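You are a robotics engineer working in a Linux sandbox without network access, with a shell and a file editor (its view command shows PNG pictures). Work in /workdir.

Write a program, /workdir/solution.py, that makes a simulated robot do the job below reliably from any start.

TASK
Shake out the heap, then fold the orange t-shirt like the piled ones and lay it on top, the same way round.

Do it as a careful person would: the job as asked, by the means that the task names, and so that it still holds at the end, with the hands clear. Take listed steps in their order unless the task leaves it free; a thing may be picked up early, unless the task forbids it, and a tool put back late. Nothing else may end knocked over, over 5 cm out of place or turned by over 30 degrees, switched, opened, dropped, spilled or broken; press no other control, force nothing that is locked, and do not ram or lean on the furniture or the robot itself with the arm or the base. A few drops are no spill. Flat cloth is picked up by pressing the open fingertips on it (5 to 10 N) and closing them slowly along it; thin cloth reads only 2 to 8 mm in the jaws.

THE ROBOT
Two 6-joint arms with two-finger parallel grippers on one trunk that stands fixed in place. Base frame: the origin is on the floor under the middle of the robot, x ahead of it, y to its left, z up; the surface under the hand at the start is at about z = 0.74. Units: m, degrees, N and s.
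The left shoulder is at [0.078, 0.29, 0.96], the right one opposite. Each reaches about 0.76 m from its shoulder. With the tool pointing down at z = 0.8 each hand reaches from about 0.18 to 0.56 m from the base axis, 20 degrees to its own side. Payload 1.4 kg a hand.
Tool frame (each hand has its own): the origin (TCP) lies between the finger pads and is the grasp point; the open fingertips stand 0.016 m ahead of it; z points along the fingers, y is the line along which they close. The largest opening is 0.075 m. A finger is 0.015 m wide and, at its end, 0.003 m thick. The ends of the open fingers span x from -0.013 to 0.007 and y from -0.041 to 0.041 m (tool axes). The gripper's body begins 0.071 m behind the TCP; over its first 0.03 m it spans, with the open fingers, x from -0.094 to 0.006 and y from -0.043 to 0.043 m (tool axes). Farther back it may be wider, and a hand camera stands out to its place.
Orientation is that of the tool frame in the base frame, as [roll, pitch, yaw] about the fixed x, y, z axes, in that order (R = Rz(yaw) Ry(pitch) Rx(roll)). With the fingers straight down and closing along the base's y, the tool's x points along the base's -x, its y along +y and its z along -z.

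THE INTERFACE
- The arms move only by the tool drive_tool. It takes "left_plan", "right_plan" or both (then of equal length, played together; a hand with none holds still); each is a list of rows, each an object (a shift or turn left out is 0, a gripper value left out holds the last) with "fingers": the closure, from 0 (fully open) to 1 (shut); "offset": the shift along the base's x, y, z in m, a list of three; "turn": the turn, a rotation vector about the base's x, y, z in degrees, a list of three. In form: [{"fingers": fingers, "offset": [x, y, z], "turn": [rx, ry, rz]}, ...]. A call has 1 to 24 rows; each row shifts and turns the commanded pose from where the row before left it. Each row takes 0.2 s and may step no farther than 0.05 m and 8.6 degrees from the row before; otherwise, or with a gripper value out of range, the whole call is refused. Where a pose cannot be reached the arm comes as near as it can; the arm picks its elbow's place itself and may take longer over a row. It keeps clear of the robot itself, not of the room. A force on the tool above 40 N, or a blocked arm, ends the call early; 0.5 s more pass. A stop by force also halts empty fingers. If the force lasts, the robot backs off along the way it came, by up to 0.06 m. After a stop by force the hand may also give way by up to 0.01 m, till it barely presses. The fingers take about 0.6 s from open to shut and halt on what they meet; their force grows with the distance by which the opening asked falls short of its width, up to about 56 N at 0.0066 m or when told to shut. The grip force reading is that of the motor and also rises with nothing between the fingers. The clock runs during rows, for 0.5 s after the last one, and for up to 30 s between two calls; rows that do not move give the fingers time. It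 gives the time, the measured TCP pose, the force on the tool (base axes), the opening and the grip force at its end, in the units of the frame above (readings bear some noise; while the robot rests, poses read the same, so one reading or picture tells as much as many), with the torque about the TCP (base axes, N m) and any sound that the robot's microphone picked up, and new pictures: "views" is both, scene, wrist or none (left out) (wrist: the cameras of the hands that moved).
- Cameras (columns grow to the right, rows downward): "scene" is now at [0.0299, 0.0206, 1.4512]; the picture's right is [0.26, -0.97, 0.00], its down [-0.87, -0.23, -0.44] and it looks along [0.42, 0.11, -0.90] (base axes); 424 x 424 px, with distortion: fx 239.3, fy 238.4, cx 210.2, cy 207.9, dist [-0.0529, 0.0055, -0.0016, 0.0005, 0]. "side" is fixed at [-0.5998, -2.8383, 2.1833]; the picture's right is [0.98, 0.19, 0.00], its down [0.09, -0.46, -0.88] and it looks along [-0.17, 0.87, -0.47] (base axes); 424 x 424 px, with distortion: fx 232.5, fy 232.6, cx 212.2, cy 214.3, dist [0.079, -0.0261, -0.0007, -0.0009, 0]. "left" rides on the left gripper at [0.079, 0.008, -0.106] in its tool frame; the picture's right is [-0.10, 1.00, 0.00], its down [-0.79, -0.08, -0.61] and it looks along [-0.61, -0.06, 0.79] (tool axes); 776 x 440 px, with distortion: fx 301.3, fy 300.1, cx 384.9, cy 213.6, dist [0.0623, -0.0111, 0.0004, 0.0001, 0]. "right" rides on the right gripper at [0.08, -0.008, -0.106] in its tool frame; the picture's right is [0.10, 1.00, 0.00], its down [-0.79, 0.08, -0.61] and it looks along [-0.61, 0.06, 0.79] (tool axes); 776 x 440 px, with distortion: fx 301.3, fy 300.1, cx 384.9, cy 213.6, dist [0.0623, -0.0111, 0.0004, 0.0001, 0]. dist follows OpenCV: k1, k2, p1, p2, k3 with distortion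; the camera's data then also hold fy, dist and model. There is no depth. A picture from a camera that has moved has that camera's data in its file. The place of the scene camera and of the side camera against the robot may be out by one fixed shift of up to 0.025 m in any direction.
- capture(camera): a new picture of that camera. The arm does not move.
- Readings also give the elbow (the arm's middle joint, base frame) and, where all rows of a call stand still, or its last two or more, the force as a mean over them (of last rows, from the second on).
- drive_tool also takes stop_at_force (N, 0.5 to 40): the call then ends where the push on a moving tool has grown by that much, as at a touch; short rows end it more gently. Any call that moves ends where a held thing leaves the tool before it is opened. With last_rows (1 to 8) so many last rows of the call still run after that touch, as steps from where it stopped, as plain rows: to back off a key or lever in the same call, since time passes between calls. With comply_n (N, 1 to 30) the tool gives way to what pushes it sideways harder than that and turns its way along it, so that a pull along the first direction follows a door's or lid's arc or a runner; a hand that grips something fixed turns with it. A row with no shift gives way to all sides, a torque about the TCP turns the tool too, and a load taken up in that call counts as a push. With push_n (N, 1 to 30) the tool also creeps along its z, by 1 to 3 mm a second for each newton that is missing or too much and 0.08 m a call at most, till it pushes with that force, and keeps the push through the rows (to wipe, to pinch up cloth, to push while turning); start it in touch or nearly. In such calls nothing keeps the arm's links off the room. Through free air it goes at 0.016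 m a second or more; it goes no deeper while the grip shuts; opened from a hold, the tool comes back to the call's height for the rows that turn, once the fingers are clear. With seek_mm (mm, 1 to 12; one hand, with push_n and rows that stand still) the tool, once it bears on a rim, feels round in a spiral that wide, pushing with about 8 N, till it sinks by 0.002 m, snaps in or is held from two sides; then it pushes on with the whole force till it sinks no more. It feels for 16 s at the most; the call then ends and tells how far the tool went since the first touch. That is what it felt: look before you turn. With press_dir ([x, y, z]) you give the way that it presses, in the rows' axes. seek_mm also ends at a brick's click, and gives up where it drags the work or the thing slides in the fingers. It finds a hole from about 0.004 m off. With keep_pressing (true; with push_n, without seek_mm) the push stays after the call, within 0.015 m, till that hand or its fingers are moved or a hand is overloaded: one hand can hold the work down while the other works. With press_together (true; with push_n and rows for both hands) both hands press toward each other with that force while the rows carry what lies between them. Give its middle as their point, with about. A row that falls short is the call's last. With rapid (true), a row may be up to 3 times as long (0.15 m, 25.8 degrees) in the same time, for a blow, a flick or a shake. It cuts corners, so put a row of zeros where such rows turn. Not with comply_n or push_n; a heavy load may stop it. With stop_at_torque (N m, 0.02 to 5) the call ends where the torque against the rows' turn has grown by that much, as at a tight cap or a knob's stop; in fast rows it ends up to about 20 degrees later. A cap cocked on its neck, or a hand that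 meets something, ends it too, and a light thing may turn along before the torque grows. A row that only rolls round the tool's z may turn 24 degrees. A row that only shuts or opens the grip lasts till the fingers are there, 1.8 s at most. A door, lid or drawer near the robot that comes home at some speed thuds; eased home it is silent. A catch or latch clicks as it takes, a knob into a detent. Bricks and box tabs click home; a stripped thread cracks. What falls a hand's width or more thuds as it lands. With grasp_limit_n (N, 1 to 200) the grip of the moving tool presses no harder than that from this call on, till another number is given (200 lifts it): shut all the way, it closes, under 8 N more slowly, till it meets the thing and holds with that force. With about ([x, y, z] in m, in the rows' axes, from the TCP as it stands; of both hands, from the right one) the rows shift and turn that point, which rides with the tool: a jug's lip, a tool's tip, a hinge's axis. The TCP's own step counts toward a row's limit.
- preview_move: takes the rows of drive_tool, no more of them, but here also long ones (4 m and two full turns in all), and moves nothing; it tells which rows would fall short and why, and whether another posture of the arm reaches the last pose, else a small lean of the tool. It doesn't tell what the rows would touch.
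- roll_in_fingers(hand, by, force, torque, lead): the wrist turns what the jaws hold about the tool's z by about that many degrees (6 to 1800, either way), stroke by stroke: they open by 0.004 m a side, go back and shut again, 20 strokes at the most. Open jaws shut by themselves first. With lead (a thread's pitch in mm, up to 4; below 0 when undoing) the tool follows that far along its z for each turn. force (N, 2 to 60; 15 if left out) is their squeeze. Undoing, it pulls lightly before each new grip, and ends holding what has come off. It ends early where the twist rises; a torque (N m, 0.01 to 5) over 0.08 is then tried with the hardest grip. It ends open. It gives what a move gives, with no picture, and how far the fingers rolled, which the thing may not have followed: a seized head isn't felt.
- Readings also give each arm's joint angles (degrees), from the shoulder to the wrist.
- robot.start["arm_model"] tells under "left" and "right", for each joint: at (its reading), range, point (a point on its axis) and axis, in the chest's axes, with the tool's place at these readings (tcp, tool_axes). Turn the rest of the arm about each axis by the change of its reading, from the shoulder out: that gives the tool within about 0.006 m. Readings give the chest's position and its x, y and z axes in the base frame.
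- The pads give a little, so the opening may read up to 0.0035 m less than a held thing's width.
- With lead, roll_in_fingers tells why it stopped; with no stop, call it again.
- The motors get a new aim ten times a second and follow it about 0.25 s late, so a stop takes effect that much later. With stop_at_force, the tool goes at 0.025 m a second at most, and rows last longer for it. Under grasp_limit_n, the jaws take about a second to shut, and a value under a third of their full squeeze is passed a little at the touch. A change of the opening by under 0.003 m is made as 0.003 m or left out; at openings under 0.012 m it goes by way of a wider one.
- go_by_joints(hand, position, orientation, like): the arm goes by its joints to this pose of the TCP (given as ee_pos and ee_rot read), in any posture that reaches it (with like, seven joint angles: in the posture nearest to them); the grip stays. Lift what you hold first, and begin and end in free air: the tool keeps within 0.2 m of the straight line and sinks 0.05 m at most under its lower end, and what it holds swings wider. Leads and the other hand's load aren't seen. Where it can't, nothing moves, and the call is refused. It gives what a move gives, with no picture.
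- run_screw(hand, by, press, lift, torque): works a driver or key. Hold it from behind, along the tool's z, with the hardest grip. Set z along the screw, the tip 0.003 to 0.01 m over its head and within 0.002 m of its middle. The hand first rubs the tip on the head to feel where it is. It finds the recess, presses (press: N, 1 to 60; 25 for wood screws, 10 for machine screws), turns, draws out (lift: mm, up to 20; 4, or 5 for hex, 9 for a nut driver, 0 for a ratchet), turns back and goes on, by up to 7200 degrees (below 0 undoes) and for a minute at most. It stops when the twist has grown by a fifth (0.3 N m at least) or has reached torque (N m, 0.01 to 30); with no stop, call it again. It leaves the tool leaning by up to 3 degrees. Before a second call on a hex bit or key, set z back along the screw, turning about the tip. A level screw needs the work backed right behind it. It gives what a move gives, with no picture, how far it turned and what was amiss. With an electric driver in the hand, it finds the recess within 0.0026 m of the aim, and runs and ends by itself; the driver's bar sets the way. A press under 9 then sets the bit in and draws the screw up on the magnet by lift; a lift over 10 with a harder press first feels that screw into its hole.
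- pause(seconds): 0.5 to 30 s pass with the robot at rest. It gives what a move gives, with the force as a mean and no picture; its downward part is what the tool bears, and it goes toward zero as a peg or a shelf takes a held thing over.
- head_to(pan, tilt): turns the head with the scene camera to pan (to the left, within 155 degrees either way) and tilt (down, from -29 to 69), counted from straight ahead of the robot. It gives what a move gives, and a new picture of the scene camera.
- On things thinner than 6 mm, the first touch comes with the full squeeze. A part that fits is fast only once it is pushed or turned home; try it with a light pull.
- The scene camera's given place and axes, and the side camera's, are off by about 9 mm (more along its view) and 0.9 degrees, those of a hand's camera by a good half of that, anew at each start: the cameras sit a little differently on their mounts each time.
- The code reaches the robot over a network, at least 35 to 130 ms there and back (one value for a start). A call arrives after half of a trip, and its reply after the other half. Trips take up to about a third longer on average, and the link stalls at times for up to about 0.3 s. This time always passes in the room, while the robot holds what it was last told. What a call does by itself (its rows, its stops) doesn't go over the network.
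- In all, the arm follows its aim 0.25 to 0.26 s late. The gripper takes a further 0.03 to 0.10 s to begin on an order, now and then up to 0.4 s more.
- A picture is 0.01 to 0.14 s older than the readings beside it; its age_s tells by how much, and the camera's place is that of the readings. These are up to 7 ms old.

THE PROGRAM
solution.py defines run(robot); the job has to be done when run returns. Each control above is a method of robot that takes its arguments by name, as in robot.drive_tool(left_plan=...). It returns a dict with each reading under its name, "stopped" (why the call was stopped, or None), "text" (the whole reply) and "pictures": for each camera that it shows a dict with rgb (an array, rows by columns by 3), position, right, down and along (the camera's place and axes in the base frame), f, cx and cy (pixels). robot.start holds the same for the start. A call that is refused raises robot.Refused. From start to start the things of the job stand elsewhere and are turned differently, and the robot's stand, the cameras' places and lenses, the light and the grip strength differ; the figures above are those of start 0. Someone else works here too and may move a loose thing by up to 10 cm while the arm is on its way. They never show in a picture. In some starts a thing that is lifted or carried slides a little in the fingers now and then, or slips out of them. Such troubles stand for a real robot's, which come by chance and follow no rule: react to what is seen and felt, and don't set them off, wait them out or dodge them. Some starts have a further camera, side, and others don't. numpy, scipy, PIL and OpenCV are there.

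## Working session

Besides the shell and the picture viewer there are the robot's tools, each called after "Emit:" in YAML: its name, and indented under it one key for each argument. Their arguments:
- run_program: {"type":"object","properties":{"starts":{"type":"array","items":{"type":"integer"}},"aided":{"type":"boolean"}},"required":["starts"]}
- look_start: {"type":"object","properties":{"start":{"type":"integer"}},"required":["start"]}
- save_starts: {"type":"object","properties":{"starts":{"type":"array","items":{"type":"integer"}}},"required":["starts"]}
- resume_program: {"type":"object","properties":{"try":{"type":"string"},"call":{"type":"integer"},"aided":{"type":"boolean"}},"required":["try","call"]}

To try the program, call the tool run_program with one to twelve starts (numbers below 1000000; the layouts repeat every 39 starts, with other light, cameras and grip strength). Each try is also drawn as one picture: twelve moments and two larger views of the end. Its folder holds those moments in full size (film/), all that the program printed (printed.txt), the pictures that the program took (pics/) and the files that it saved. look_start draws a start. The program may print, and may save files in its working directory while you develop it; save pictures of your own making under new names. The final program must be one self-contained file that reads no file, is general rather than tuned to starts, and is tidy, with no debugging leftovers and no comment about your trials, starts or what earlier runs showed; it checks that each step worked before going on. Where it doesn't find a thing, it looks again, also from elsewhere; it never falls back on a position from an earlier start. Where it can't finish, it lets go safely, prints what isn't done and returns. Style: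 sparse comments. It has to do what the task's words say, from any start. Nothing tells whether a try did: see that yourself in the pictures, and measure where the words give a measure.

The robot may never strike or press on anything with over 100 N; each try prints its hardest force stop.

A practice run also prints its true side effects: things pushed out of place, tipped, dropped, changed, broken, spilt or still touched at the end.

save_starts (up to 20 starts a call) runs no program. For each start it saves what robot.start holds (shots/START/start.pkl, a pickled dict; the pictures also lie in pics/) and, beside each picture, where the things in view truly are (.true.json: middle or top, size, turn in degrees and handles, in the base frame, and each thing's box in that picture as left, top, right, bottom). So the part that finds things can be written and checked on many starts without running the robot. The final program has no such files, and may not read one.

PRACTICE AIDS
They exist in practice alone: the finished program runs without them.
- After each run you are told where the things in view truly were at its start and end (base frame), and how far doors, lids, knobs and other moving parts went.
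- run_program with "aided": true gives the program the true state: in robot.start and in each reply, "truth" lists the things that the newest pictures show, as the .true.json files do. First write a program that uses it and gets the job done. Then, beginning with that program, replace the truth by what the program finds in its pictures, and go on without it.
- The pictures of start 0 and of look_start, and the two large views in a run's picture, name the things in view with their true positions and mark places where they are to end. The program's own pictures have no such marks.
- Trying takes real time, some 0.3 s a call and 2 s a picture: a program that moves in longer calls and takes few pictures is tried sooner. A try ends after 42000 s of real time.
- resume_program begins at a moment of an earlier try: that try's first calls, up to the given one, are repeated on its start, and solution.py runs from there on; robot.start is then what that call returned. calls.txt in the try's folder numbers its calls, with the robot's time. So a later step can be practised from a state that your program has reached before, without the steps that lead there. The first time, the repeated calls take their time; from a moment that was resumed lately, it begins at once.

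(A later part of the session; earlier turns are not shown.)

Emit:
run_program:
  starts: [1,2,3,5,7,8,9,12,41,44,46,49]
  aided: true

```text
start 1: the program ran to its end; ended at 224 s after 89 calls; force stops 0; side effects: none; picture: runs/042_start1/film.png
truly, at the start (base frame, m): orange baby t-shirt middle [0.498, 0.038, 0.742], its own corners (two of the hem, then the upper outer ends) [[0.31, 0.165, 0.742], [0.321, -0.104, 0.744], [0.594, -0.167, 0.743], [0.576, 0.251, 0.743]], the middle of its top edge [0.658, 0.045, 0.742], 100% lying open; folded teal t-shirt middle [0.431, -0.394, 0.794], turned -63.0 degrees; folded blue t-shirt middle [0.433, -0.39, 0.774], turned -63.0 degrees; folded cream t-shirt middle [0.432, -0.393, 0.754], turned -64.0 degrees; clothes tray middle [0.432, -0.393, 0.746], turned -63.0 degrees
truly, at the end (base frame, m): orange baby t-shirt middle [0.426, -0.333, 0.794], its own corners (two of the hem, then the upper outer ends) [[0.54, -0.35, 0.796], [0.513, -0.473, 0.794], [0.514, -0.323, 0.82], [0.434, -0.245, 0.741]], the middle of its top edge [0.386, -0.234, 0.753], 39% lying open; folded teal t-shirt middle [0.433, -0.397, 0.794], turned -65.0 degrees; folded blue t-shirt middle [0.434, -0.392, 0.774], turned -64.0 degrees; folded cream t-shirt middle [0.433, -0.395, 0.754], turned -65.0 degrees; clothes tray middle [0.432, -0.393, 0.746], turned -63.0 degrees
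!! 64 fold_over>clasp>scoop ["stopped in row 6 (right hand): the force on the tool changed by as much as was asked; the commanded pose now lies on the row's line, as far along as the tool 
END c [21. 61.] top 0.841 neck [ 26. 168.]

start 2: the program ran to its end; ended at 214 s after 85 calls; force stops 0; side effects: none; picture: runs/042_start2/film.png
truly, at the start (base frame, m): orange baby t-shirt middle [0.505, 0.198, 0.742], its own corners (two of the hem, then the upper outer ends) [[0.307, 0.31, 0.742], [0.341, 0.043, 0.744], [0.617, 0.002, 0.743], [0.566, 0.417, 0.743]], the middle of its top edge [0.664, 0.218, 0.742], 100% lying open; folded teal t-shirt middle [0.42, -0.262, 0.794], turned -70.0 degrees; folded blue t-shirt middle [0.422, -0.254, 0.774], turned -70.0 degrees; folded cream t-shirt middle [0.421, -0.258, 0.754], turned -71.0 degrees; clothes tray middle [0.42, -0.261, 0.746], turned -71.0 degrees
truly, at the end (base frame, m): orange baby t-shirt middle [0.421, -0.241, 0.821], its own corners (two of the hem, then the upper outer ends) [[0.454, -0.193, 0.824], [0.469, -0.285, 0.81], [0.466, -0.256, 0.807], [0.43, -0.197, 0.821]], the middle of its top edge [0.495, -0.19, 0.798], 29% lying open; folded teal t-shirt middle [0.419, -0.258, 0.794], turned -69.0 degrees
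END c [ 8. 15.] top 0.852 neck [95. 36.]

start 3: the program ran to its end; ended at 229 s after 91 calls; force stops 0; side effects: none; picture: runs/042_start3/film.png
truly, at the start (base frame, m): orange baby t-shirt middle [0.411, 0.136, 0.742], its own corners (two of the hem, then the upper outer ends) [[0.251, 0.295, 0.742], [0.212, 0.029, 0.744], [0.468, -0.084, 0.743], [0.528, 0.33, 0.743]], the middle of its top edge [0.571, 0.112, 0.742], 100% lying open; folded teal t-shirt middle [0.327, -0.293, 0.794], turned -93.0 degrees; folded blue t-shirt middle [0.33, -0.294, 0.774], turned -92.0 degrees; folded cream t-shirt middle [0.327, -0.298, 0.754], turned -93.0 degrees; clothes tray middle [0.328, -0.293, 0.746], turned -93.0 degrees
truly, at the end (base frame, m): orange baby t-shirt middle [0.322, -0.298, 0.821], its own corners (two of the hem, then the upper outer ends) [[0.391, -0.335, 0.814], [0.367, -0.325, 0.822], [0.355, -0.317, 0.821], [0.34, -0.249, 0.815]], the middle of its top edge [0.399, -0.299, 0.819], 28% lying open; folded teal t-shirt middle [0.327, -0.293, 0.794], turned -93.0 degrees; folded blue t-shirt middle [0.33, -0.293, 0.774], turned -92.0 degrees; folded cream t-shirt middle [0.327, -0.297, 0.754], turned -93.0 degrees; clothes tray middle [0.328, -0.292, 0.746], turned -93.0 degrees
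END c [-5. -5.] top 0.846 neck [72. -2.]

start 5: the program ran to its end; ended at 228 s after 91 calls; force stops 0; side effects: none; picture: runs/042_start5/film.png
truly, at the start (base frame, m): orange baby t-shirt middle [0.421, 0.04, 0.742], its own corners (two of the hem, then the upper outer ends) [[0.236, 0.171, 0.742], [0.241, -0.098, 0.744], [0.512, -0.167, 0.743], [0.504, 0.251, 0.743]], the middle of its top edge [0.581, 0.043, 0.742], 100% lying open; folded teal t-shirt middle [0.394, -0.364, 0.794], turned -112.0 degrees; folded blue t-shirt middle [0.396, -0.371, 0.774], turned -112.0 degrees; folded cream t-shirt middle [0.392, -0.372, 0.754], turned -113.0 degrees; clothes tray middle [0.395, -0.363, 0.746], turned -112.0 degrees
truly, at the end (base frame, m): orange baby t-shirt middle [0.388, -0.377, 0.819], its own corners (two of the hem, then the upper outer ends) [[0.448, -0.374, 0.815], [0.397, -0.457, 0.812], [0.409, -0.418, 0.815], [0.421, -0.357, 0.822]], the middle of its top edge [0.457, -0.387, 0.807], 28% lying open; folded teal t-shirt middle [0.395, -0.36, 0.794], turned -112.0 degrees; folded blue t-shirt middle [0.397, -0.368, 0.774], turned -111.0 degrees; folded cream t-shirt middle [0.394, -0.37, 0.754], turned -112.0 degrees; clothes tray middle [0.395, -0.363, 0.746], turned -112.0 degrees
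END c [ -0. -18.] top 0.844 neck [68. -2.]

start 7: the program ran to its end; ended at 166 s after 62 calls; force stops 0; side effects: none; picture: runs/042_start7/film.png
truly, at the start (base frame, m): orange baby t-shirt middle [0.445, 0.087, 0.742], its own corners (two of the hem, then the upper outer ends) [[0.227, 0.146, 0.742], [0.325, -0.104, 0.744], [0.603, -0.075, 0.743], [0.45, 0.314, 0.743]], the middle of its top edge [0.595, 0.147, 0.742], 100% lying open; folded teal t-shirt middle [0.385, -0.342, 0.794], turned -74.0 degrees; folded blue t-shirt middle [0.389, -0.335, 0.774], turned -74.0 degrees; folded cream t-shirt middle [0.387, -0.338, 0.754], turned -75.0 degrees; clothes tray middle [0.386, -0.341, 0.746], turned -74.0 degrees
truly, at the end (base frame, m): orange baby t-shirt middle [0.489, 0.068, 0.748], its own corners (two of the hem, then the upper outer ends) [[0.662, 0.085, 0.75], [0.658, 0.029, 0.755], [0.418, 0.1, 0.754], [0.443, 0.072, 0.771]], the middle of its top edge [0.331, 0.079, 0.742], 53% lying open; folded blue t-shirt middle [0.389, -0.335, 0.774], turned -74.0 degrees; clothes tray middle [0.386, -0.341, 0.746], turned -74.0 degrees; folded teal t-shirt middle [0.385, -0.342, 0.794], turned -74.0 degrees; folded cream t-shirt middle [0.387, -0.338, 0.754], turned -75.0 degrees; small cog tray middle [0.545, 0.32, 0.476], turned 90.0 degrees; birch play board middle [0.545, 0.02, 0.374], turned 90.0 degrees
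!! 62 fold_over>clasp>set_down>set_down>press ["stopped in row 11 (right hand): the force on the tool changed by as much as was asked; the commanded pose now lies on the row's line, as far along as the tool
FAILED the hands could not get down to the shirt

start 8: the program ran to its end; ended at 216 s after 89 calls; force stops 0; side effects: none; picture: runs/042_start8/film.png
truly, at the start (base frame, m): orange baby t-shirt middle [0.48, 0.203, 0.742], its own corners (two of the hem, then the upper outer ends) [[0.283, 0.315, 0.742], [0.315, 0.048, 0.744], [0.592, 0.006, 0.743], [0.541, 0.421, 0.743]], the middle of its top edge [0.639, 0.223, 0.742], 100% lying open; folded teal t-shirt middle [0.404, -0.201, 0.794], turned -96.0 degrees; folded blue t-shirt middle [0.407, -0.205, 0.774], turned -96.0 degrees; folded cream t-shirt middle [0.404, -0.209, 0.754], turned -97.0 degrees; clothes tray middle [0.405, -0.201, 0.746], turned -96.0 degrees
truly, at the end (base frame, m): orange baby t-shirt middle [0.397, -0.204, 0.822], its own corners (two of the hem, then the upper outer ends) [[0.454, -0.168, 0.819], [0.434, -0.292, 0.812], [0.379, -0.289, 0.828], [0.402, -0.175, 0.826]], the middle of its top edge [0.484, -0.203, 0.811], 29% lying open
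!! 62 fold_over>clasp>scoop ["stopped in row 5 (right hand): the force on the tool changed by as much as was asked; the commanded pose now lies on the row's line, as far along as the tool

start 9: the program ran to its end; ended at 170 s after 62 calls; force stops 0; side effects: none; picture: runs/042_start9/film.png
truly, at the start (base frame, m): orange baby t-shirt middle [0.414, 0.087, 0.742], its own corners (two of the hem, then the upper outer ends) [[0.194, 0.138, 0.742], [0.301, -0.109, 0.744], [0.578, -0.07, 0.743], [0.412, 0.313, 0.743]], the middle of its top edge [0.562, 0.151, 0.742], 100% lying open; folded teal t-shirt middle [0.389, -0.307, 0.794], turned -104.0 degrees; folded blue t-shirt middle [0.391, -0.315, 0.774], turned -103.0 degrees; folded cream t-shirt middle [0.388, -0.317, 0.754], turned -105.0 degrees; clothes tray middle [0.39, -0.306, 0.746], turned -104.0 degrees
truly, at the end (base frame, m): orange baby t-shirt middle [0.47, 0.055, 0.748], its own corners (two of the hem, then the upper outer ends) [[0.631, 0.079, 0.756], [0.645, 0.055, 0.765], [0.409, 0.061, 0.754], [0.429, 0.021, 0.776]], the middle of its top edge [0.312, 0.042, 0.742], 51% lying open; folded blue t-shirt middle [0.391, -0.315, 0.774], turned -103.0 degrees; clothes tray middle [0.39, -0.306, 0.746], turned -104.0 degrees; folded cream t-shirt middle [0.388, -0.317, 0.754], turned -105.0 degrees; folded teal t-shirt middle [0.389, -0.307, 0.794], turned -104.0 degrees; cake tray middle [0.495, -0.325, 0.576], turned -90.0 degrees; small cog tray middle [0.495, 0.32, 0.476], turned 90.0 degrees; birch play board middle [0.495, 0.02, 0.374], turned 90.0 degrees
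!! 62 fold_over>clasp>set_down>set_down>press ["stopped in row 10 (right hand): the force on the tool changed by as much as was asked; the commanded pose now lies on the row's line, as far along as the tool
FAILED the hands could not get down to the shirt

start 12: the program ran to its end; ended at 259 s after 101 calls; force stops 1, the hardest at 40 N; side effects: none; picture: runs/042_start12/film.png
truly, at the start (base frame, m): orange baby t-shirt middle [0.427, 0.252, 0.742], its own corners (two of the hem, then the upper outer ends) [[0.304, 0.442, 0.742], [0.21, 0.19, 0.744], [0.436, 0.025, 0.743], [0.583, 0.417, 0.743]], the middle of its top edge [0.578, 0.195, 0.742], 100% lying open; folded teal t-shirt middle [0.368, -0.177, 0.794], turned -100.0 degrees; folded blue t-shirt middle [0.371, -0.183, 0.774], turned -99.0 degrees; folded cream t-shirt middle [0.368, -0.186, 0.754], turned -101.0 degrees; clothes tray middle [0.369, -0.176, 0.746], turned -100.0 degrees
truly, at the end (base frame, m): orange baby t-shirt middle [0.369, -0.192, 0.821], its own corners (two of the hem, then the upper outer ends) [[0.424, -0.191, 0.815], [0.387, -0.232, 0.817], [0.359, -0.204, 0.809], [0.415, -0.132, 0.807]], the middle of its top edge [0.427, -0.205, 0.813], 27% lying open
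truly, parts that move: pizza box lid turns from 90 (shut) to 0 (open) degrees: 0 at the start, 0 to 0 on the way, 0 at the end
!! 74 fold_over>clasp>scoop ['stopped in row 4 (right hand): the force on the tool passed its limit at 40 N (the readings are from after the stop); the commanded pose is now the measured o

start 41: the program ran to its end; ended at 217 s after 86 calls; force stops 0; side effects: none; picture: runs/042_start41/film.png
truly, at the start (base frame, m): orange baby t-shirt middle [0.505, 0.198, 0.742], its own corners (two of the hem, then the upper outer ends) [[0.307, 0.31, 0.742], [0.341, 0.043, 0.744], [0.617, 0.002, 0.743], [0.566, 0.417, 0.743]], the middle of its top edge [0.664, 0.218, 0.742], 100% lying open; folded teal t-shirt middle [0.42, -0.262, 0.794], turned -70.0 degrees; folded blue t-shirt middle [0.422, -0.254, 0.774], turned -70.0 degrees; folded cream t-shirt middle [0.421, -0.258, 0.754], turned -71.0 degrees; clothes tray middle [0.42, -0.261, 0.746], turned -71.0 degrees
truly, at the end (base frame, m): orange baby t-shirt middle [0.418, -0.227, 0.811], its own corners (two of the hem, then the upper outer ends) [[0.44, -0.204, 0.825], [0.519, -0.221, 0.766], [0.459, -0.324, 0.809], [0.426, -0.179, 0.818]], the middle of its top edge [0.475, -0.191, 0.811], 31% lying open; folded teal t-shirt middle [0.42, -0.275, 0.794], turned -72.0 degrees; folded blue t-shirt middle [0.422, -0.255, 0.774], turned -70.0 degrees
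END c [13. 46.] top 0.846 neck [78. 63.]

start 44: the program ran to its end; ended at 224 s after 89 calls; force stops 0; side effects: none; picture: runs/042_start44/film.png
truly, at the start (base frame, m): orange baby t-shirt middle [0.421, 0.04, 0.742], its own corners (two of the hem, then the upper outer ends) [[0.236, 0.171, 0.742], [0.241, -0.098, 0.744], [0.512, -0.167, 0.743], [0.504, 0.251, 0.743]], the middle of its top edge [0.581, 0.043, 0.742], 100% lying open; folded teal t-shirt middle [0.394, -0.364, 0.794], turned -112.0 degrees; folded blue t-shirt middle [0.396, -0.371, 0.774], turned -112.0 degrees; folded cream t-shirt middle [0.392, -0.372, 0.754], turned -113.0 degrees; clothes tray middle [0.395, -0.363, 0.746], turned -112.0 degrees
truly, at the end (base frame, m): orange baby t-shirt middle [0.393, -0.359, 0.822], its own corners (two of the hem, then the upper outer ends) [[0.454, -0.36, 0.819], [0.397, -0.445, 0.823], [0.396, -0.387, 0.819], [0.422, -0.309, 0.817]], the middle of its top edge [0.47, -0.371, 0.811], 27% lying open; folded teal t-shirt middle [0.396, -0.358, 0.794], turned -110.0 degrees; folded blue t-shirt middle [0.399, -0.367, 0.774], turned -110.0 degrees; folded cream t-shirt middle [0.395, -0.368, 0.754], turned -111.0 degrees; clothes tray middle [0.395, -0.363, 0.746], turned -112.0 degrees
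END c [-2. -2.] top 0.85 neck [74. 13.]

start 46: the program ran to its end; ended at 171 s after 64 calls; force stops 0; side effects: none; picture: runs/042_start46/film.png
truly, at the start (base frame, m): orange baby t-shirt middle [0.445, 0.087, 0.742], its own corners (two of the hem, then the upper outer ends) [[0.227, 0.146, 0.742], [0.325, -0.104, 0.744], [0.603, -0.075, 0.743], [0.45, 0.314, 0.743]], the middle of its top edge [0.595, 0.147, 0.742], 100% lying open; folded teal t-shirt middle [0.385, -0.342, 0.794], turned -74.0 degrees; folded blue t-shirt middle [0.389, -0.335, 0.774], turned -74.0 degrees; folded cream t-shirt middle [0.387, -0.338, 0.754], turned -75.0 degrees; clothes tray middle [0.386, -0.341, 0.746], turned -74.0 degrees
truly, at the end (base frame, m): orange baby t-shirt middle [0.457, 0.061, 0.748], its own corners (two of the hem, then the upper outer ends) [[0.631, 0.082, 0.757], [0.613, 0.078, 0.755], [0.389, 0.03, 0.751], [0.421, 0.058, 0.78]], the middle of its top edge [0.301, 0.074, 0.742], 49% lying open; folded blue t-shirt middle [0.389, -0.335, 0.774], turned -74.0 degrees; clothes tray middle [0.386, -0.341, 0.746], turned -74.0 degrees; folded cream t-shirt middle [0.387, -0.338, 0.754], turned -75.0 degrees; folded teal t-shirt middle [0.385, -0.342, 0.794], turned -74.0 degrees; cog board middle [0.545, 0.015, 0.499], turned 90.0 degrees; small cog tray middle [0.545, 0.32, 0.476], turned 90.0 degrees
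!! 64 fold_over>clasp>set_down>set_down>press ["stopped in row 11 (right hand): the force on the tool changed by as much as was asked; the commanded pose now lies on the row's line, as far along as the tool
FAILED the hands could not get down to the shirt

start 49: the program ran to its end; ended at 242 s after 97 calls; force stops 0; side effects: none; picture: runs/042_start49/film.png
truly, at the start (base frame, m): orange baby t-shirt middle [0.402, 0.195, 0.742], its own corners (two of the hem, then the upper outer ends) [[0.199, 0.295, 0.742], [0.248, 0.03, 0.744], [0.526, 0.005, 0.743], [0.451, 0.416, 0.743]], the middle of its top edge [0.561, 0.224, 0.742], 100% lying open; folded teal t-shirt middle [0.368, -0.249, 0.794], turned -89.0 degrees; folded blue t-shirt middle [0.373, -0.247, 0.774], turned -89.0 degrees; folded cream t-shirt middle [0.369, -0.251, 0.754], turned -90.0 degrees; clothes tray middle [0.369, -0.248, 0.746], turned -89.0 degrees
truly, at the end (base frame, m): orange baby t-shirt middle [0.366, -0.258, 0.815], its own corners (two of the hem, then the upper outer ends) [[0.458, -0.255, 0.818], [0.39, -0.354, 0.788], [0.351, -0.363, 0.761], [0.383, -0.214, 0.816]], the middle of its top edge [0.447, -0.247, 0.821], 33% lying open; folded teal t-shirt middle [0.368, -0.249, 0.794], turned -89.0 degrees; folded blue t-shirt middle [0.373, -0.247, 0.774], turned -89.0 degrees; folded cream t-shirt middle [0.369, -0.251, 0.754], turned -90.0 degrees; clothes tray middle [0.369, -0.248, 0.746], turned -89.0 degrees
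!! 70 fold_over>clasp>scoop ["stopped in row 7 (right hand): the force on the tool changed by as much as was asked; the commanded pose now lies on the row's line, as far along as the tool 
!! 72 fold_over>clasp>scoop ["stopped in row 8 (right hand): the force on the tool changed by as much as was asked; the commanded pose now lies on the row's line, as far along as the tool 
END c [-2. -9.] top 0.843 neck [79.  1.]
```

```bash
cd /workdir && ls dev runs | head -150 && wc -l dev/*.py && cat dev/mk.sh && cat dev/v.py
```

```text
dev:
cl.py
col.py
dbg.py
dry.py
dry2.py
e1.py
e10.py
e11.py
e12.py
e13.py
e2.py
e3.py
e4.py
e5.py
e6.py
e7.py
e8.py
e9.py
ev.py
fitc.py
fitc2.py
fitk.py
ga.py
gp.py
gq.py
kin.py
lib0.py
lib1.py
lib2.py
ly.py
mk.sh
mont.py
mp.py
p1_base.py
p2_035.py
p2_040.py
p2_arm.py
p2_old.py
p3_035.py
p3_040.py
p3_old.py
p3_see.py
p4_023.py
p4_035.py
p4_038.py
p4_040.py
p4_hang.py
p4_job.py
p4_old.py
pk.sh
probe.py
ps.py
reach.py
reach2.py
reach3.py
sc.py
seq.py
sm.py
st.py
sv.py
t1.py
tops.py
tpl.py
v.py
vis.py
wfit.py
wp.py
x.py
x_037.py
x_wide.py

runs:
002_start1
003_start0
004_start0
005_start0
006_start0
006_start1
006_start17
006_start5
007_start0
008_start0
008_start39
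008_start78
009_start0
009_start39
009_start78
010_start0
010_start1
011_start0
011_start117
011_start39
011_start78
012_start0
012_start117
012_start39
012_start78
013_start0
013_start39
013_start4
013_start43
013_start78
013_start82
014_start19
014_start4
014_start43
014_start58
014_start82
014_start97
015_start136
015_start19
015_start44
015_start5
015_start58
015_start83
015_start97
016_start19
016_start44
016_start5
016_start58
016_start83
016_start97
017_start10
017_start15
017_start19
017_start3
017_start4
017_start5
017_start7
017_start9
018_start1
018_start14
018_start19
018_start4
018_start5
018_start8
019_start14
019_start19
019_start44
019_start5
019_start53
019_start58
019_start79
019_start86
020_start122
020_start125
020_start136
020_start19
020_start44
     9 dev/cl.py
    21 dev/col.py
   104 dev/dbg.py
    55 dev/dry.py
    12 dev/dry2.py
    20 dev/e1.py
    45 dev/e10.py
    51 dev/e11.py
    40 dev/e12.py
    46 dev/e13.py
    11 dev/e2.py
    22 dev/e3.py
    44 dev/e4.py
    29 dev/e5.py
    24 dev/e6.py
    41 dev/e7.py
    43 dev/e8.py
    55 dev/e9.py
    13 dev/ev.py
    22 dev/fitc.py
    19 dev/fitc2.py
    14 dev/fitk.py
    34 dev/ga.py
    17 dev/gp.py
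    17 dev/gq.py
    50 dev/kin.py
    51 dev/lib0.py
   124 dev/lib1.py
   138 dev/lib2.py
     9 dev/ly.py
    10 dev/mont.py
    10 dev/mp.py
    71 dev/p1_base.py
   261 dev/p2_035.py
   265 dev/p2_040.py
   265 dev/p2_arm.py
   228 dev/p2_old.py
   247 dev/p3_035.py
   286 dev/p3_040.py
   220 dev/p3_old.py
   309 dev/p3_see.py
   168 dev/p4_023.py
   204 dev/p4_035.py
   258 dev/p4_038.py
   253 dev/p4_040.py
   205 dev/p4_hang.py
   322 dev/p4_job.py
   192 dev/p4_old.py
    18 dev/probe.py
    15 dev/ps.py
    16 dev/reach.py
    13 dev/reach2.py
    24 dev/reach3.py
     2 dev/sc.py
    10 dev/seq.py
    13 dev/sm.py
    14 dev/st.py
    23 dev/sv.py
    21 dev/t1.py
     9 dev/tops.py
    37 dev/tpl.py
     1 dev/v.py
    28 dev/vis.py
    68 dev/wfit.py
    12 dev/wp.py
    13 dev/x.py
    64 dev/x_037.py
    57 dev/x_wide.py
  5412 total
#!/bin/bash
cd /workdir; cat dev/p1_base.py dev/p2_arm.py dev/p3_see.py dev/p4_job.py > solution.py
[ "$1" = final ] || cat dev/dbg.py $@ >> solution.py
python3 -m py_compile solution.py && wc -l solution.py
VARIANTS = [dict(), dict(back=-.04, dip=.03, dip2=.05, flip_tilt=25)]
```

```bash
cd /workdir && cat dev/p1_base.py dev/p2_arm.py
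```

```text
"""Shakes out the orange t-shirt, folds it like the piled ones and lays it on their pile."""
import copy

import cv2
import numpy as np
from scipy.ndimage import binary_fill_holes, distance_transform_edt
from scipy.optimize import least_squares
from scipy.spatial.distance import cdist
from scipy.spatial.transform import Rotation

HANDS = ('left', 'right')
SIDE = {'left': 1, 'right': -1}
UP = np.array([0., 0., 1.])
TABLE = 0.74
PILE_TOP = 0.804
TIP = 0.016


class Failed(Exception):
    """A step did not work."""


def vec(*values):
    return np.array(values, float)


def dot(a, b):
    return (a * b).sum(-1, keepdims=True)


def unit(degrees):
    return vec(np.cos(np.radians(degrees)), np.sin(np.radians(degrees)), 0)


def turn(degrees):
    return Rotation.from_rotvec(np.array(degrees, float), degrees=True).as_matrix()


def turn_between(start, end):
    return Rotation.from_matrix(end @ start.T).as_rotvec(degrees=True)


def facing(heading, lean=0, tilt=0):
    """Fingers down, closing across the heading; lean swings them ahead, tilt to the left."""
    return turn([0, 0, heading]) @ turn([tilt, 0, 0]) @ turn([0, -lean, 0]) @ np.diag([-1., 1, -1])


class Frame:
    """A place on the table, with its first axis toward the collar and its second to the left."""

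    def __init__(self, x, y, angle):
        self.x, self.y, self.angle = x, y, angle
        self.axes = np.array([unit(angle), unit(angle + 90), UP])

    def __call__(self, along, across, z=0.):
        return self.world(vec(along, across, z))

    def world(self, points):
        return vec(self.x, self.y, 0) + points @ self.axes

    def local(self, points):
        return (points - vec(self.x, self.y, 0)) @ self.axes.T

    def moved(self, along=0., across=0., angle=0.):
        return Frame(*self(along, across)[:2], self.angle + angle)

    def toward(self, other, share):
        return Frame(*(a + (b - a) * share for a, b in
                       ((self.x, other.x), (self.y, other.y), (self.angle, other.angle))))


# ---------------------------------------------------------------- arms

LINKS = (0.264, 0.2522, 0.0739, 0.1825)
KINK = 13.75
JOINT_LOW, JOINT_HIGH = vec(-150, -84, 30, -83, -70, -112), vec(150, 114, 165, 83, 70, 112)
STIFFNESS = vec(80, 78, 80, 15, 12, 12)
RADII = vec(*[.035] * 4, .05, .04, .04, .04, .045, .035, .04, .035, .04, .05, .03, .025)
WRIST, BULKY = slice(8, 11), [-4, -3, -1]
# Balls round a hand (tool axes from the fingertips, and radius), which must clear the trunk's front beam.
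HULL = np.array([(-.075, .041, -.078, .027), (-.075, -.041, -.078, .027), (-.008, .016, -.076, .05),
                 (-.008, -.016, -.076, .05), (.097, 0, -.13, .01), (-.012, 0, -.037, .049), (-.042, 0, -.193, .032)])
BEAM_FRONT, BEAM_BOTTOM, BEAM_TOP = .161, .8, .858
LEEWAY = np.array([(lean, tilt, yaw) for lean in range(-40, 41, 5) for tilt in range(-45, 46, 9)
                   for yaw in range(-30, 31, 10)], float)


class Posture:
    """Joints and covering balls of an arm with its fingertips at tip; takes many attitudes at once."""

    def __init__(self, hand, tip, attitude):
        x, z = attitude[..., 0], attitude[..., 2]
        base = vec(.06, .3 * SIDE[hand], .96)
        wrist = tip - LINKS[3] * z - .044 * x
        out = (wrist - base) * vec(1, 1, 0)
        out /= np.sqrt(dot(out, out))
        across = np.cross(UP, out)
        last = z - across * dot(z, across)
        last /= np.sqrt(dot(last, last))
        normal = np.cross(last, across)
        shoulder, knuckle = base + .02 * out, wrist - LINKS[2] * last
        span = np.sqrt(dot(knuckle - shoulder, knuckle - shoulder))

        def pitch(v):
            return np.arctan2(dot(v, out), v[..., 2:]) % (2 * np.pi)

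        bend = (LINKS[0] ** 2 + span ** 2 - LINKS[1] ** 2) / (2 * LINKS[0] * span)
        upper = pitch(knuckle - shoulder) - np.arccos(np.clip(bend, -1, 1))
        elbow = shoulder + LINKS[0] * (out * np.sin(upper) + UP * np.cos(upper))
        fore = pitch(knuckle - elbow)
        self.joints = vec(0, 0, KINK, -KINK, 0, 0) + np.degrees(np.concatenate(
            [np.arctan2(out[..., 1:2], out[..., :1]), upper, fore - upper, pitch(last) - fore,
             np.arcsin(dot(z, across)), np.arctan2(dot(np.cross(x, normal), z), -dot(normal, x))], -1))
        self.slack = (np.minimum(self.joints - JOINT_LOW, JOINT_HIGH - self.joints).min(-1)
                      - 1e3 * np.maximum(span[..., 0] - LINKS[0] - LINKS[1], 0))
        self.balls = np.stack([
            *(a + (b - a) * t for a, b in ((shoulder, elbow), (elbow, knuckle)) for t in (0, .25, .5, .75)),
            knuckle, wrist + .04 * normal, wrist + .07 * normal, wrist + .035 * z, tip - .13 * z - .044 * x,
            tip - .11 * z - .05 * x, tip - .05 * z, tip - .122 * z + .08 * x], -2)
        hull = np.concatenate([self.balls[..., WRIST, :], tip + HULL[:, :3] @ np.swapaxes(attitude, -1, -2)], -2)
        nearest = np.clip(hull, (-1, -1, BEAM_BOTTOM), (BEAM_FRONT, 1, BEAM_TOP))
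        self.clearance = (np.linalg.norm(hull - nearest, axis=-1) - np.r_[RADII[WRIST], HULL[:, 3]]).min(-1)
        self.pivots = [base, shoulder, elbow, knuckle, wrist, wrist]
        self.hinges = [UP, across, across, across, normal, z]


def pose_of(hand, joints):
    out, across = unit(joints[0]), unit(joints[0] + 90)
    upper, fore, last = (out * np.sin(a) + UP * np.cos(a) for a in
                         np.radians(np.cumsum(joints[1:4]) - vec(0, KINK, 0)))
    z = last * np.cos(np.radians(joints[4])) + across * np.sin(np.radians(joints[4]))
    x = turn(z * joints[5]) @ np.cross(across, last)
    wrist = vec(.06, .3 * SIDE[hand], .96) + .02 * out + vec(*LINKS[:3]) @ np.array([upper, fore, last])
    return wrist + LINKS[3] * z + .044 * x, np.column_stack([x, np.cross(z, x), z])


def pressing(hand, tip, attitude, force):
    """The command under which the soft joints press the fingertips down at tip with that force."""
    arm = Posture(hand, tip, attitude)
    hinges = np.array(arm.hinges)
    levers = np.cross(hinges, tip - np.array(arm.pivots))
    give = levers @ (-force * UP) / STIFFNESS
    return tip + give @ levers, turn(np.degrees(give @ hinges)) @ attitude


def gaps(left, right):
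    apart = cdist(left.reshape(-1, 3), right.reshape(-1, 3)).reshape(*left.shape[:2], *right.shape[:2])
    return (apart - RADII[:, None, None] - RADII).min((1, 3))


def attitudes(hand, tips, wish, level, pile):
    """The least costly attitudes near the wished one at all tips: costs, attitudes and balls at each tip."""
    leeway = LEEWAY[LEEWAY[:, 1] == 0] if level else LEEWAY
    options = (turn(np.outer(leeway[:, 2], UP)) @ wish @ turn(np.outer(leeway[:, 0], [0, -1, 0]))
               @ turn(np.outer(leeway[:, 1], [1, 0, 0])))
    cost = leeway ** 2 @ vec(1, 1, 4 if level else 2)
    arms = [Posture(hand, tip, options) for tip in tips]
    for arm in arms:
        bulky = arm.balls[:, BULKY]
        ground = TABLE + .01
        if pile is not None:
            ground = np.where(np.linalg.norm(pile.local(bulky)[..., :2], axis=-1) < .14, PILE_TOP + .01, ground)
        above = (bulky[..., 2] - RADII[BULKY] - ground).min(1)
        slack = np.minimum(arm.slack, np.minimum(arm.joints[:, 2] - JOINT_LOW[2], JOINT_HIGH[2] - arm.joints[:, 2]) - 15)
        cost = (cost + 1e3 * np.maximum((7 if level else 4) - slack, 0)
                + 1e6 * np.maximum(-np.minimum(above, arm.clearance - .02), 0))
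    best = np.argsort(cost)[:200]
    return cost[best], options[best], [arm.balls[best] for arm in arms]


def arrange(wish, *others, level=False, pile=None):
    """Keeps the fingertips where wished and turns the hands so that the arms get there, and to the other poses."""
    options = [attitudes(hand, [poses[hand][0] for poses in (wish, *others)], wish[hand][1], level, pile)
               for hand in wish]
    total = options[0][0]
    if len(wish) == 2:
        apart = np.min(list(map(gaps, options[0][2], options[1][2])), 0)
        total = total[:, None] + options[1][0] + 2e5 * np.maximum(.036 - apart, 0)
    picks = np.unravel_index(total.argmin(), total.shape)
    return {hand: (wish[hand][0], option[1][i]) for hand, option, i in zip(wish, options, picks)}


def shifted(poses, offset):
    return {hand: (tip + (offset[hand] if isinstance(offset, dict) else offset), attitude)
            for hand, (tip, attitude) in poses.items()}


def parted(poses, distance):
    """The poses with each hand that much farther from the other one."""
    line = poses['left'][0] - poses['right'][0]
    return shifted(poses, {hand: line / np.linalg.norm(line) * distance * SIDE[hand] for hand in HANDS})


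def jaws(poses, opening):
    """The poses at which the lower fingertips of tilted jaws, that far open, lie at the given ones."""
    return shifted(poses, {hand: attitude[:, 1] * np.sign(attitude[2, 1]) * opening / 2
                           for hand, (_, attitude) in poses.items()})


class Arms:
    """Moves the hands by poses: {hand: (fingertip position, attitude)}."""

    PARKED = {'left': (vec(.25, .52, .96), facing(0, 10)), 'right': (vec(.2, -.58, .98), facing(-40))}

    def __init__(self, robot):
        self.robot, self.reading = robot, robot.start
        self.aim = {hand: self.pose(hand) for hand in HANDS}

    def pose(self, hand):
        attitude = Rotation.from_euler('xyz', self.reading[hand + '_ee_rot'], degrees=True).as_matrix()
        return np.array(self.reading[hand + '_ee_pos']) + TIP * attitude[:, 2], attitude

    def sight(self, hand):
        return self.reading['pictures'][hand], *self.pose(hand), self.reading[hand + '_finger_gap']

    def holds(self, hand):
        return .0004 < self.reading[hand + '_finger_gap'] < .02

    def play(self, steps, openings=None, views=None, **options):
        """Runs one row a step and returns how many steps were left undone."""
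        for first in range(0, len(steps), 24):
            plans = {hand + '_plan': [] for hand in steps[0]}
            for i, step in enumerate(steps[first:first + 24], first):
                for hand, (tip, attitude) in step.items():
                    tip0, attitude0 = self.aim[hand]
                    row = {'offset': (tip - tip0 - TIP * (attitude - attitude0)[:, 2]).tolist(),
                           'turn': turn_between(attitude0, attitude).tolist()}
                    if openings is not None:
                        row['fingers'] = float(1 - openings[min(i, len(openings) - 1)] / .075)
                    plans[hand + '_plan'].append(row)
                    self.aim[hand] = tip, attitude
            if views and first + 24 >= len(steps):
                options['views'] = views
            self.reading = self.robot.drive_tool(**plans, **options)
            if self.reading['stopped'] or 'short by' in self.reading['text']:
                self.aim.update({hand: self.pose(hand) for hand in steps[0]})
                return len(steps) - first
        return 0

    def route(self, ways, speed, rate=40):
        keys = [{hand: self.aim[hand] for hand in ways[0]}, *ways]
        turns = [{h: turn_between(a[h][1], b[h][1]) for h in b} for a, b in zip(keys, ways)]
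        times = np.cumsum([0] + [
            max(max(np.linalg.norm(b[h][0] - a[h][0]) / speed, np.linalg.norm(t[h]) / rate, 1e-6) for h in b)
            for a, b, t in zip(keys, ways, turns)])
        steps = []
        for now in np.linspace(0, times[-1], int(times[-1] / .2) + 2)[1:]:
            i = min(np.searchsorted(times, now), len(ways)) - 1
            share = (now - times[i]) / (times[i + 1] - times[i])
            steps.append({h: (tip + (ways[i][h][0] - tip) * share, turn(turns[i][h] * share) @ attitude)
                          for h, (tip, attitude) in keys[i].items()})
        return steps

    def go(self, *ways, speed=.2, rest=0, **options):
        steps = self.route(ways, speed)
        return not self.play(steps + steps[-1:] * rest, **options)

    def travel(self, goal, **options):
        """Goes through free air by even turns of the joints."""
        for _ in range(2):
            ends = {h: (Posture(h, *self.aim[h]).joints, Posture(h, *goal[h]).joints) for h in goal}
            ways = [{h: pose_of(h, a + (b - a) * share) for h, (a, b) in ends.items()}
                    for share in np.linspace(0, 1, 13)[1:-1]]
            if self.go(*ways, goal, speed=.235, **options):
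                return
        raise Failed('the hands could not get to their place')

    def park(self, **options):
        self.travel(self.PARKED, **options)

    def carry(self, *ways, speed=.18, **options):
        """Follows the ways with cloth in both hands, and goes on after a mere hitch."""
        for _ in range(3):
            done = self.go(*ways, speed=speed, **options)
            if not all(map(self.holds, HANDS)):
                raise Failed('the shirt slipped out of the fingers')
            if done:
                return
            distance = [sum(np.linalg.norm(way[h][0] - self.aim[h][0]) for h in HANDS) for way in ways]
            ways = ways[min(np.argmin(distance) + 1, len(ways) - 1):]
        if distance[-1] > .04:
            raise Failed('the hands could not carry the shirt on')

    def press(self, poses, force=6, **options):
        """Lowers the fingertips on to what lies under them; the force may be given for each hand."""
        poses = dict(poses)
        force = force if isinstance(force, dict) else dict.fromkeys(poses, force)
        for _ in range(4):
            self.go({hand: pressing(hand, *pose, force[hand]) for hand, pose in poses.items()},
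                    speed=.025, rest=2, stop_at_force=25, **options)
            if self.reading['stopped']:
                return False
            excess = {hand: self.reading.get(hand + '_mean force', self.reading[hand + '_force'])[2] - force[hand]
                      for hand in poses}
            wrong = [hand for hand in poses if not -1.5 < excess[hand] < 8]
            if not wrong:
                break
            for hand in wrong:
                tip, attitude = poses[hand]
                poses[hand] = vec(*tip[:2], self.pose(hand)[0][2] - (.002 if excess[hand] < 0 else 0)), attitude
        return True

    def pinch(self, opening):
        """Closes the pressing fingertips along the cloth."""
        self.play([shifted(self.aim, UP * .0015 * (i % 2)) for i in range(7)],
                  openings=[*np.linspace(opening, .015, 6)[1:], 0])
        return all(map(self.holds, HANDS))

    def let_go(self):
        self.play([self.aim], openings=[.03])
        back = shifted(self.aim, {hand: -.035 * attitude[:, 2] for hand, (_, attitude) in self.aim.items()})
        self.go(arrange(back), arrange(shifted(parted(back, .025), UP * .07)), speed=.12)

    def scoop(self, poses, opening, depth):
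        """Slides the lower fingertips of tilted jaws from the poses under two opposite edges, and shuts them."""
        start = jaws({hand: (vec(*tip[:2], self.pose(hand)[0][2]), attitude)
                      for hand, (tip, attitude) in poses.items()}, -opening)
        end = parted(start, -depth)
        self.play([jaws(start, opening)])
        for rise in (0, .002, .004):
            if self.go(jaws(shifted(end, UP * rise), opening), speed=.025, stop_at_force=18):
                break
            self.go(shifted(parted(self.aim, .004), UP * .004))
        else:
            return False
        openings = [*np.linspace(opening, .015, 6)[1:], 0, 0]
        self.play([jaws(end, max(width, .01)) for width in openings], openings=openings)
        return all(map(self.holds, HANDS))

    def unclasp(self):
        lower = jaws(self.aim, -.01)
        self.play([jaws(lower, width) for width in (.02, .03, .03)], openings=[.02, .03])
        out = arrange(shifted(parted(self.aim, .04), UP * .012))
        self.go(out, speed=.06)
        self.go(*(arrange(shifted(parted(out, .01), UP * rise)) for rise in (.03, .06, .1)), speed=.15)
```

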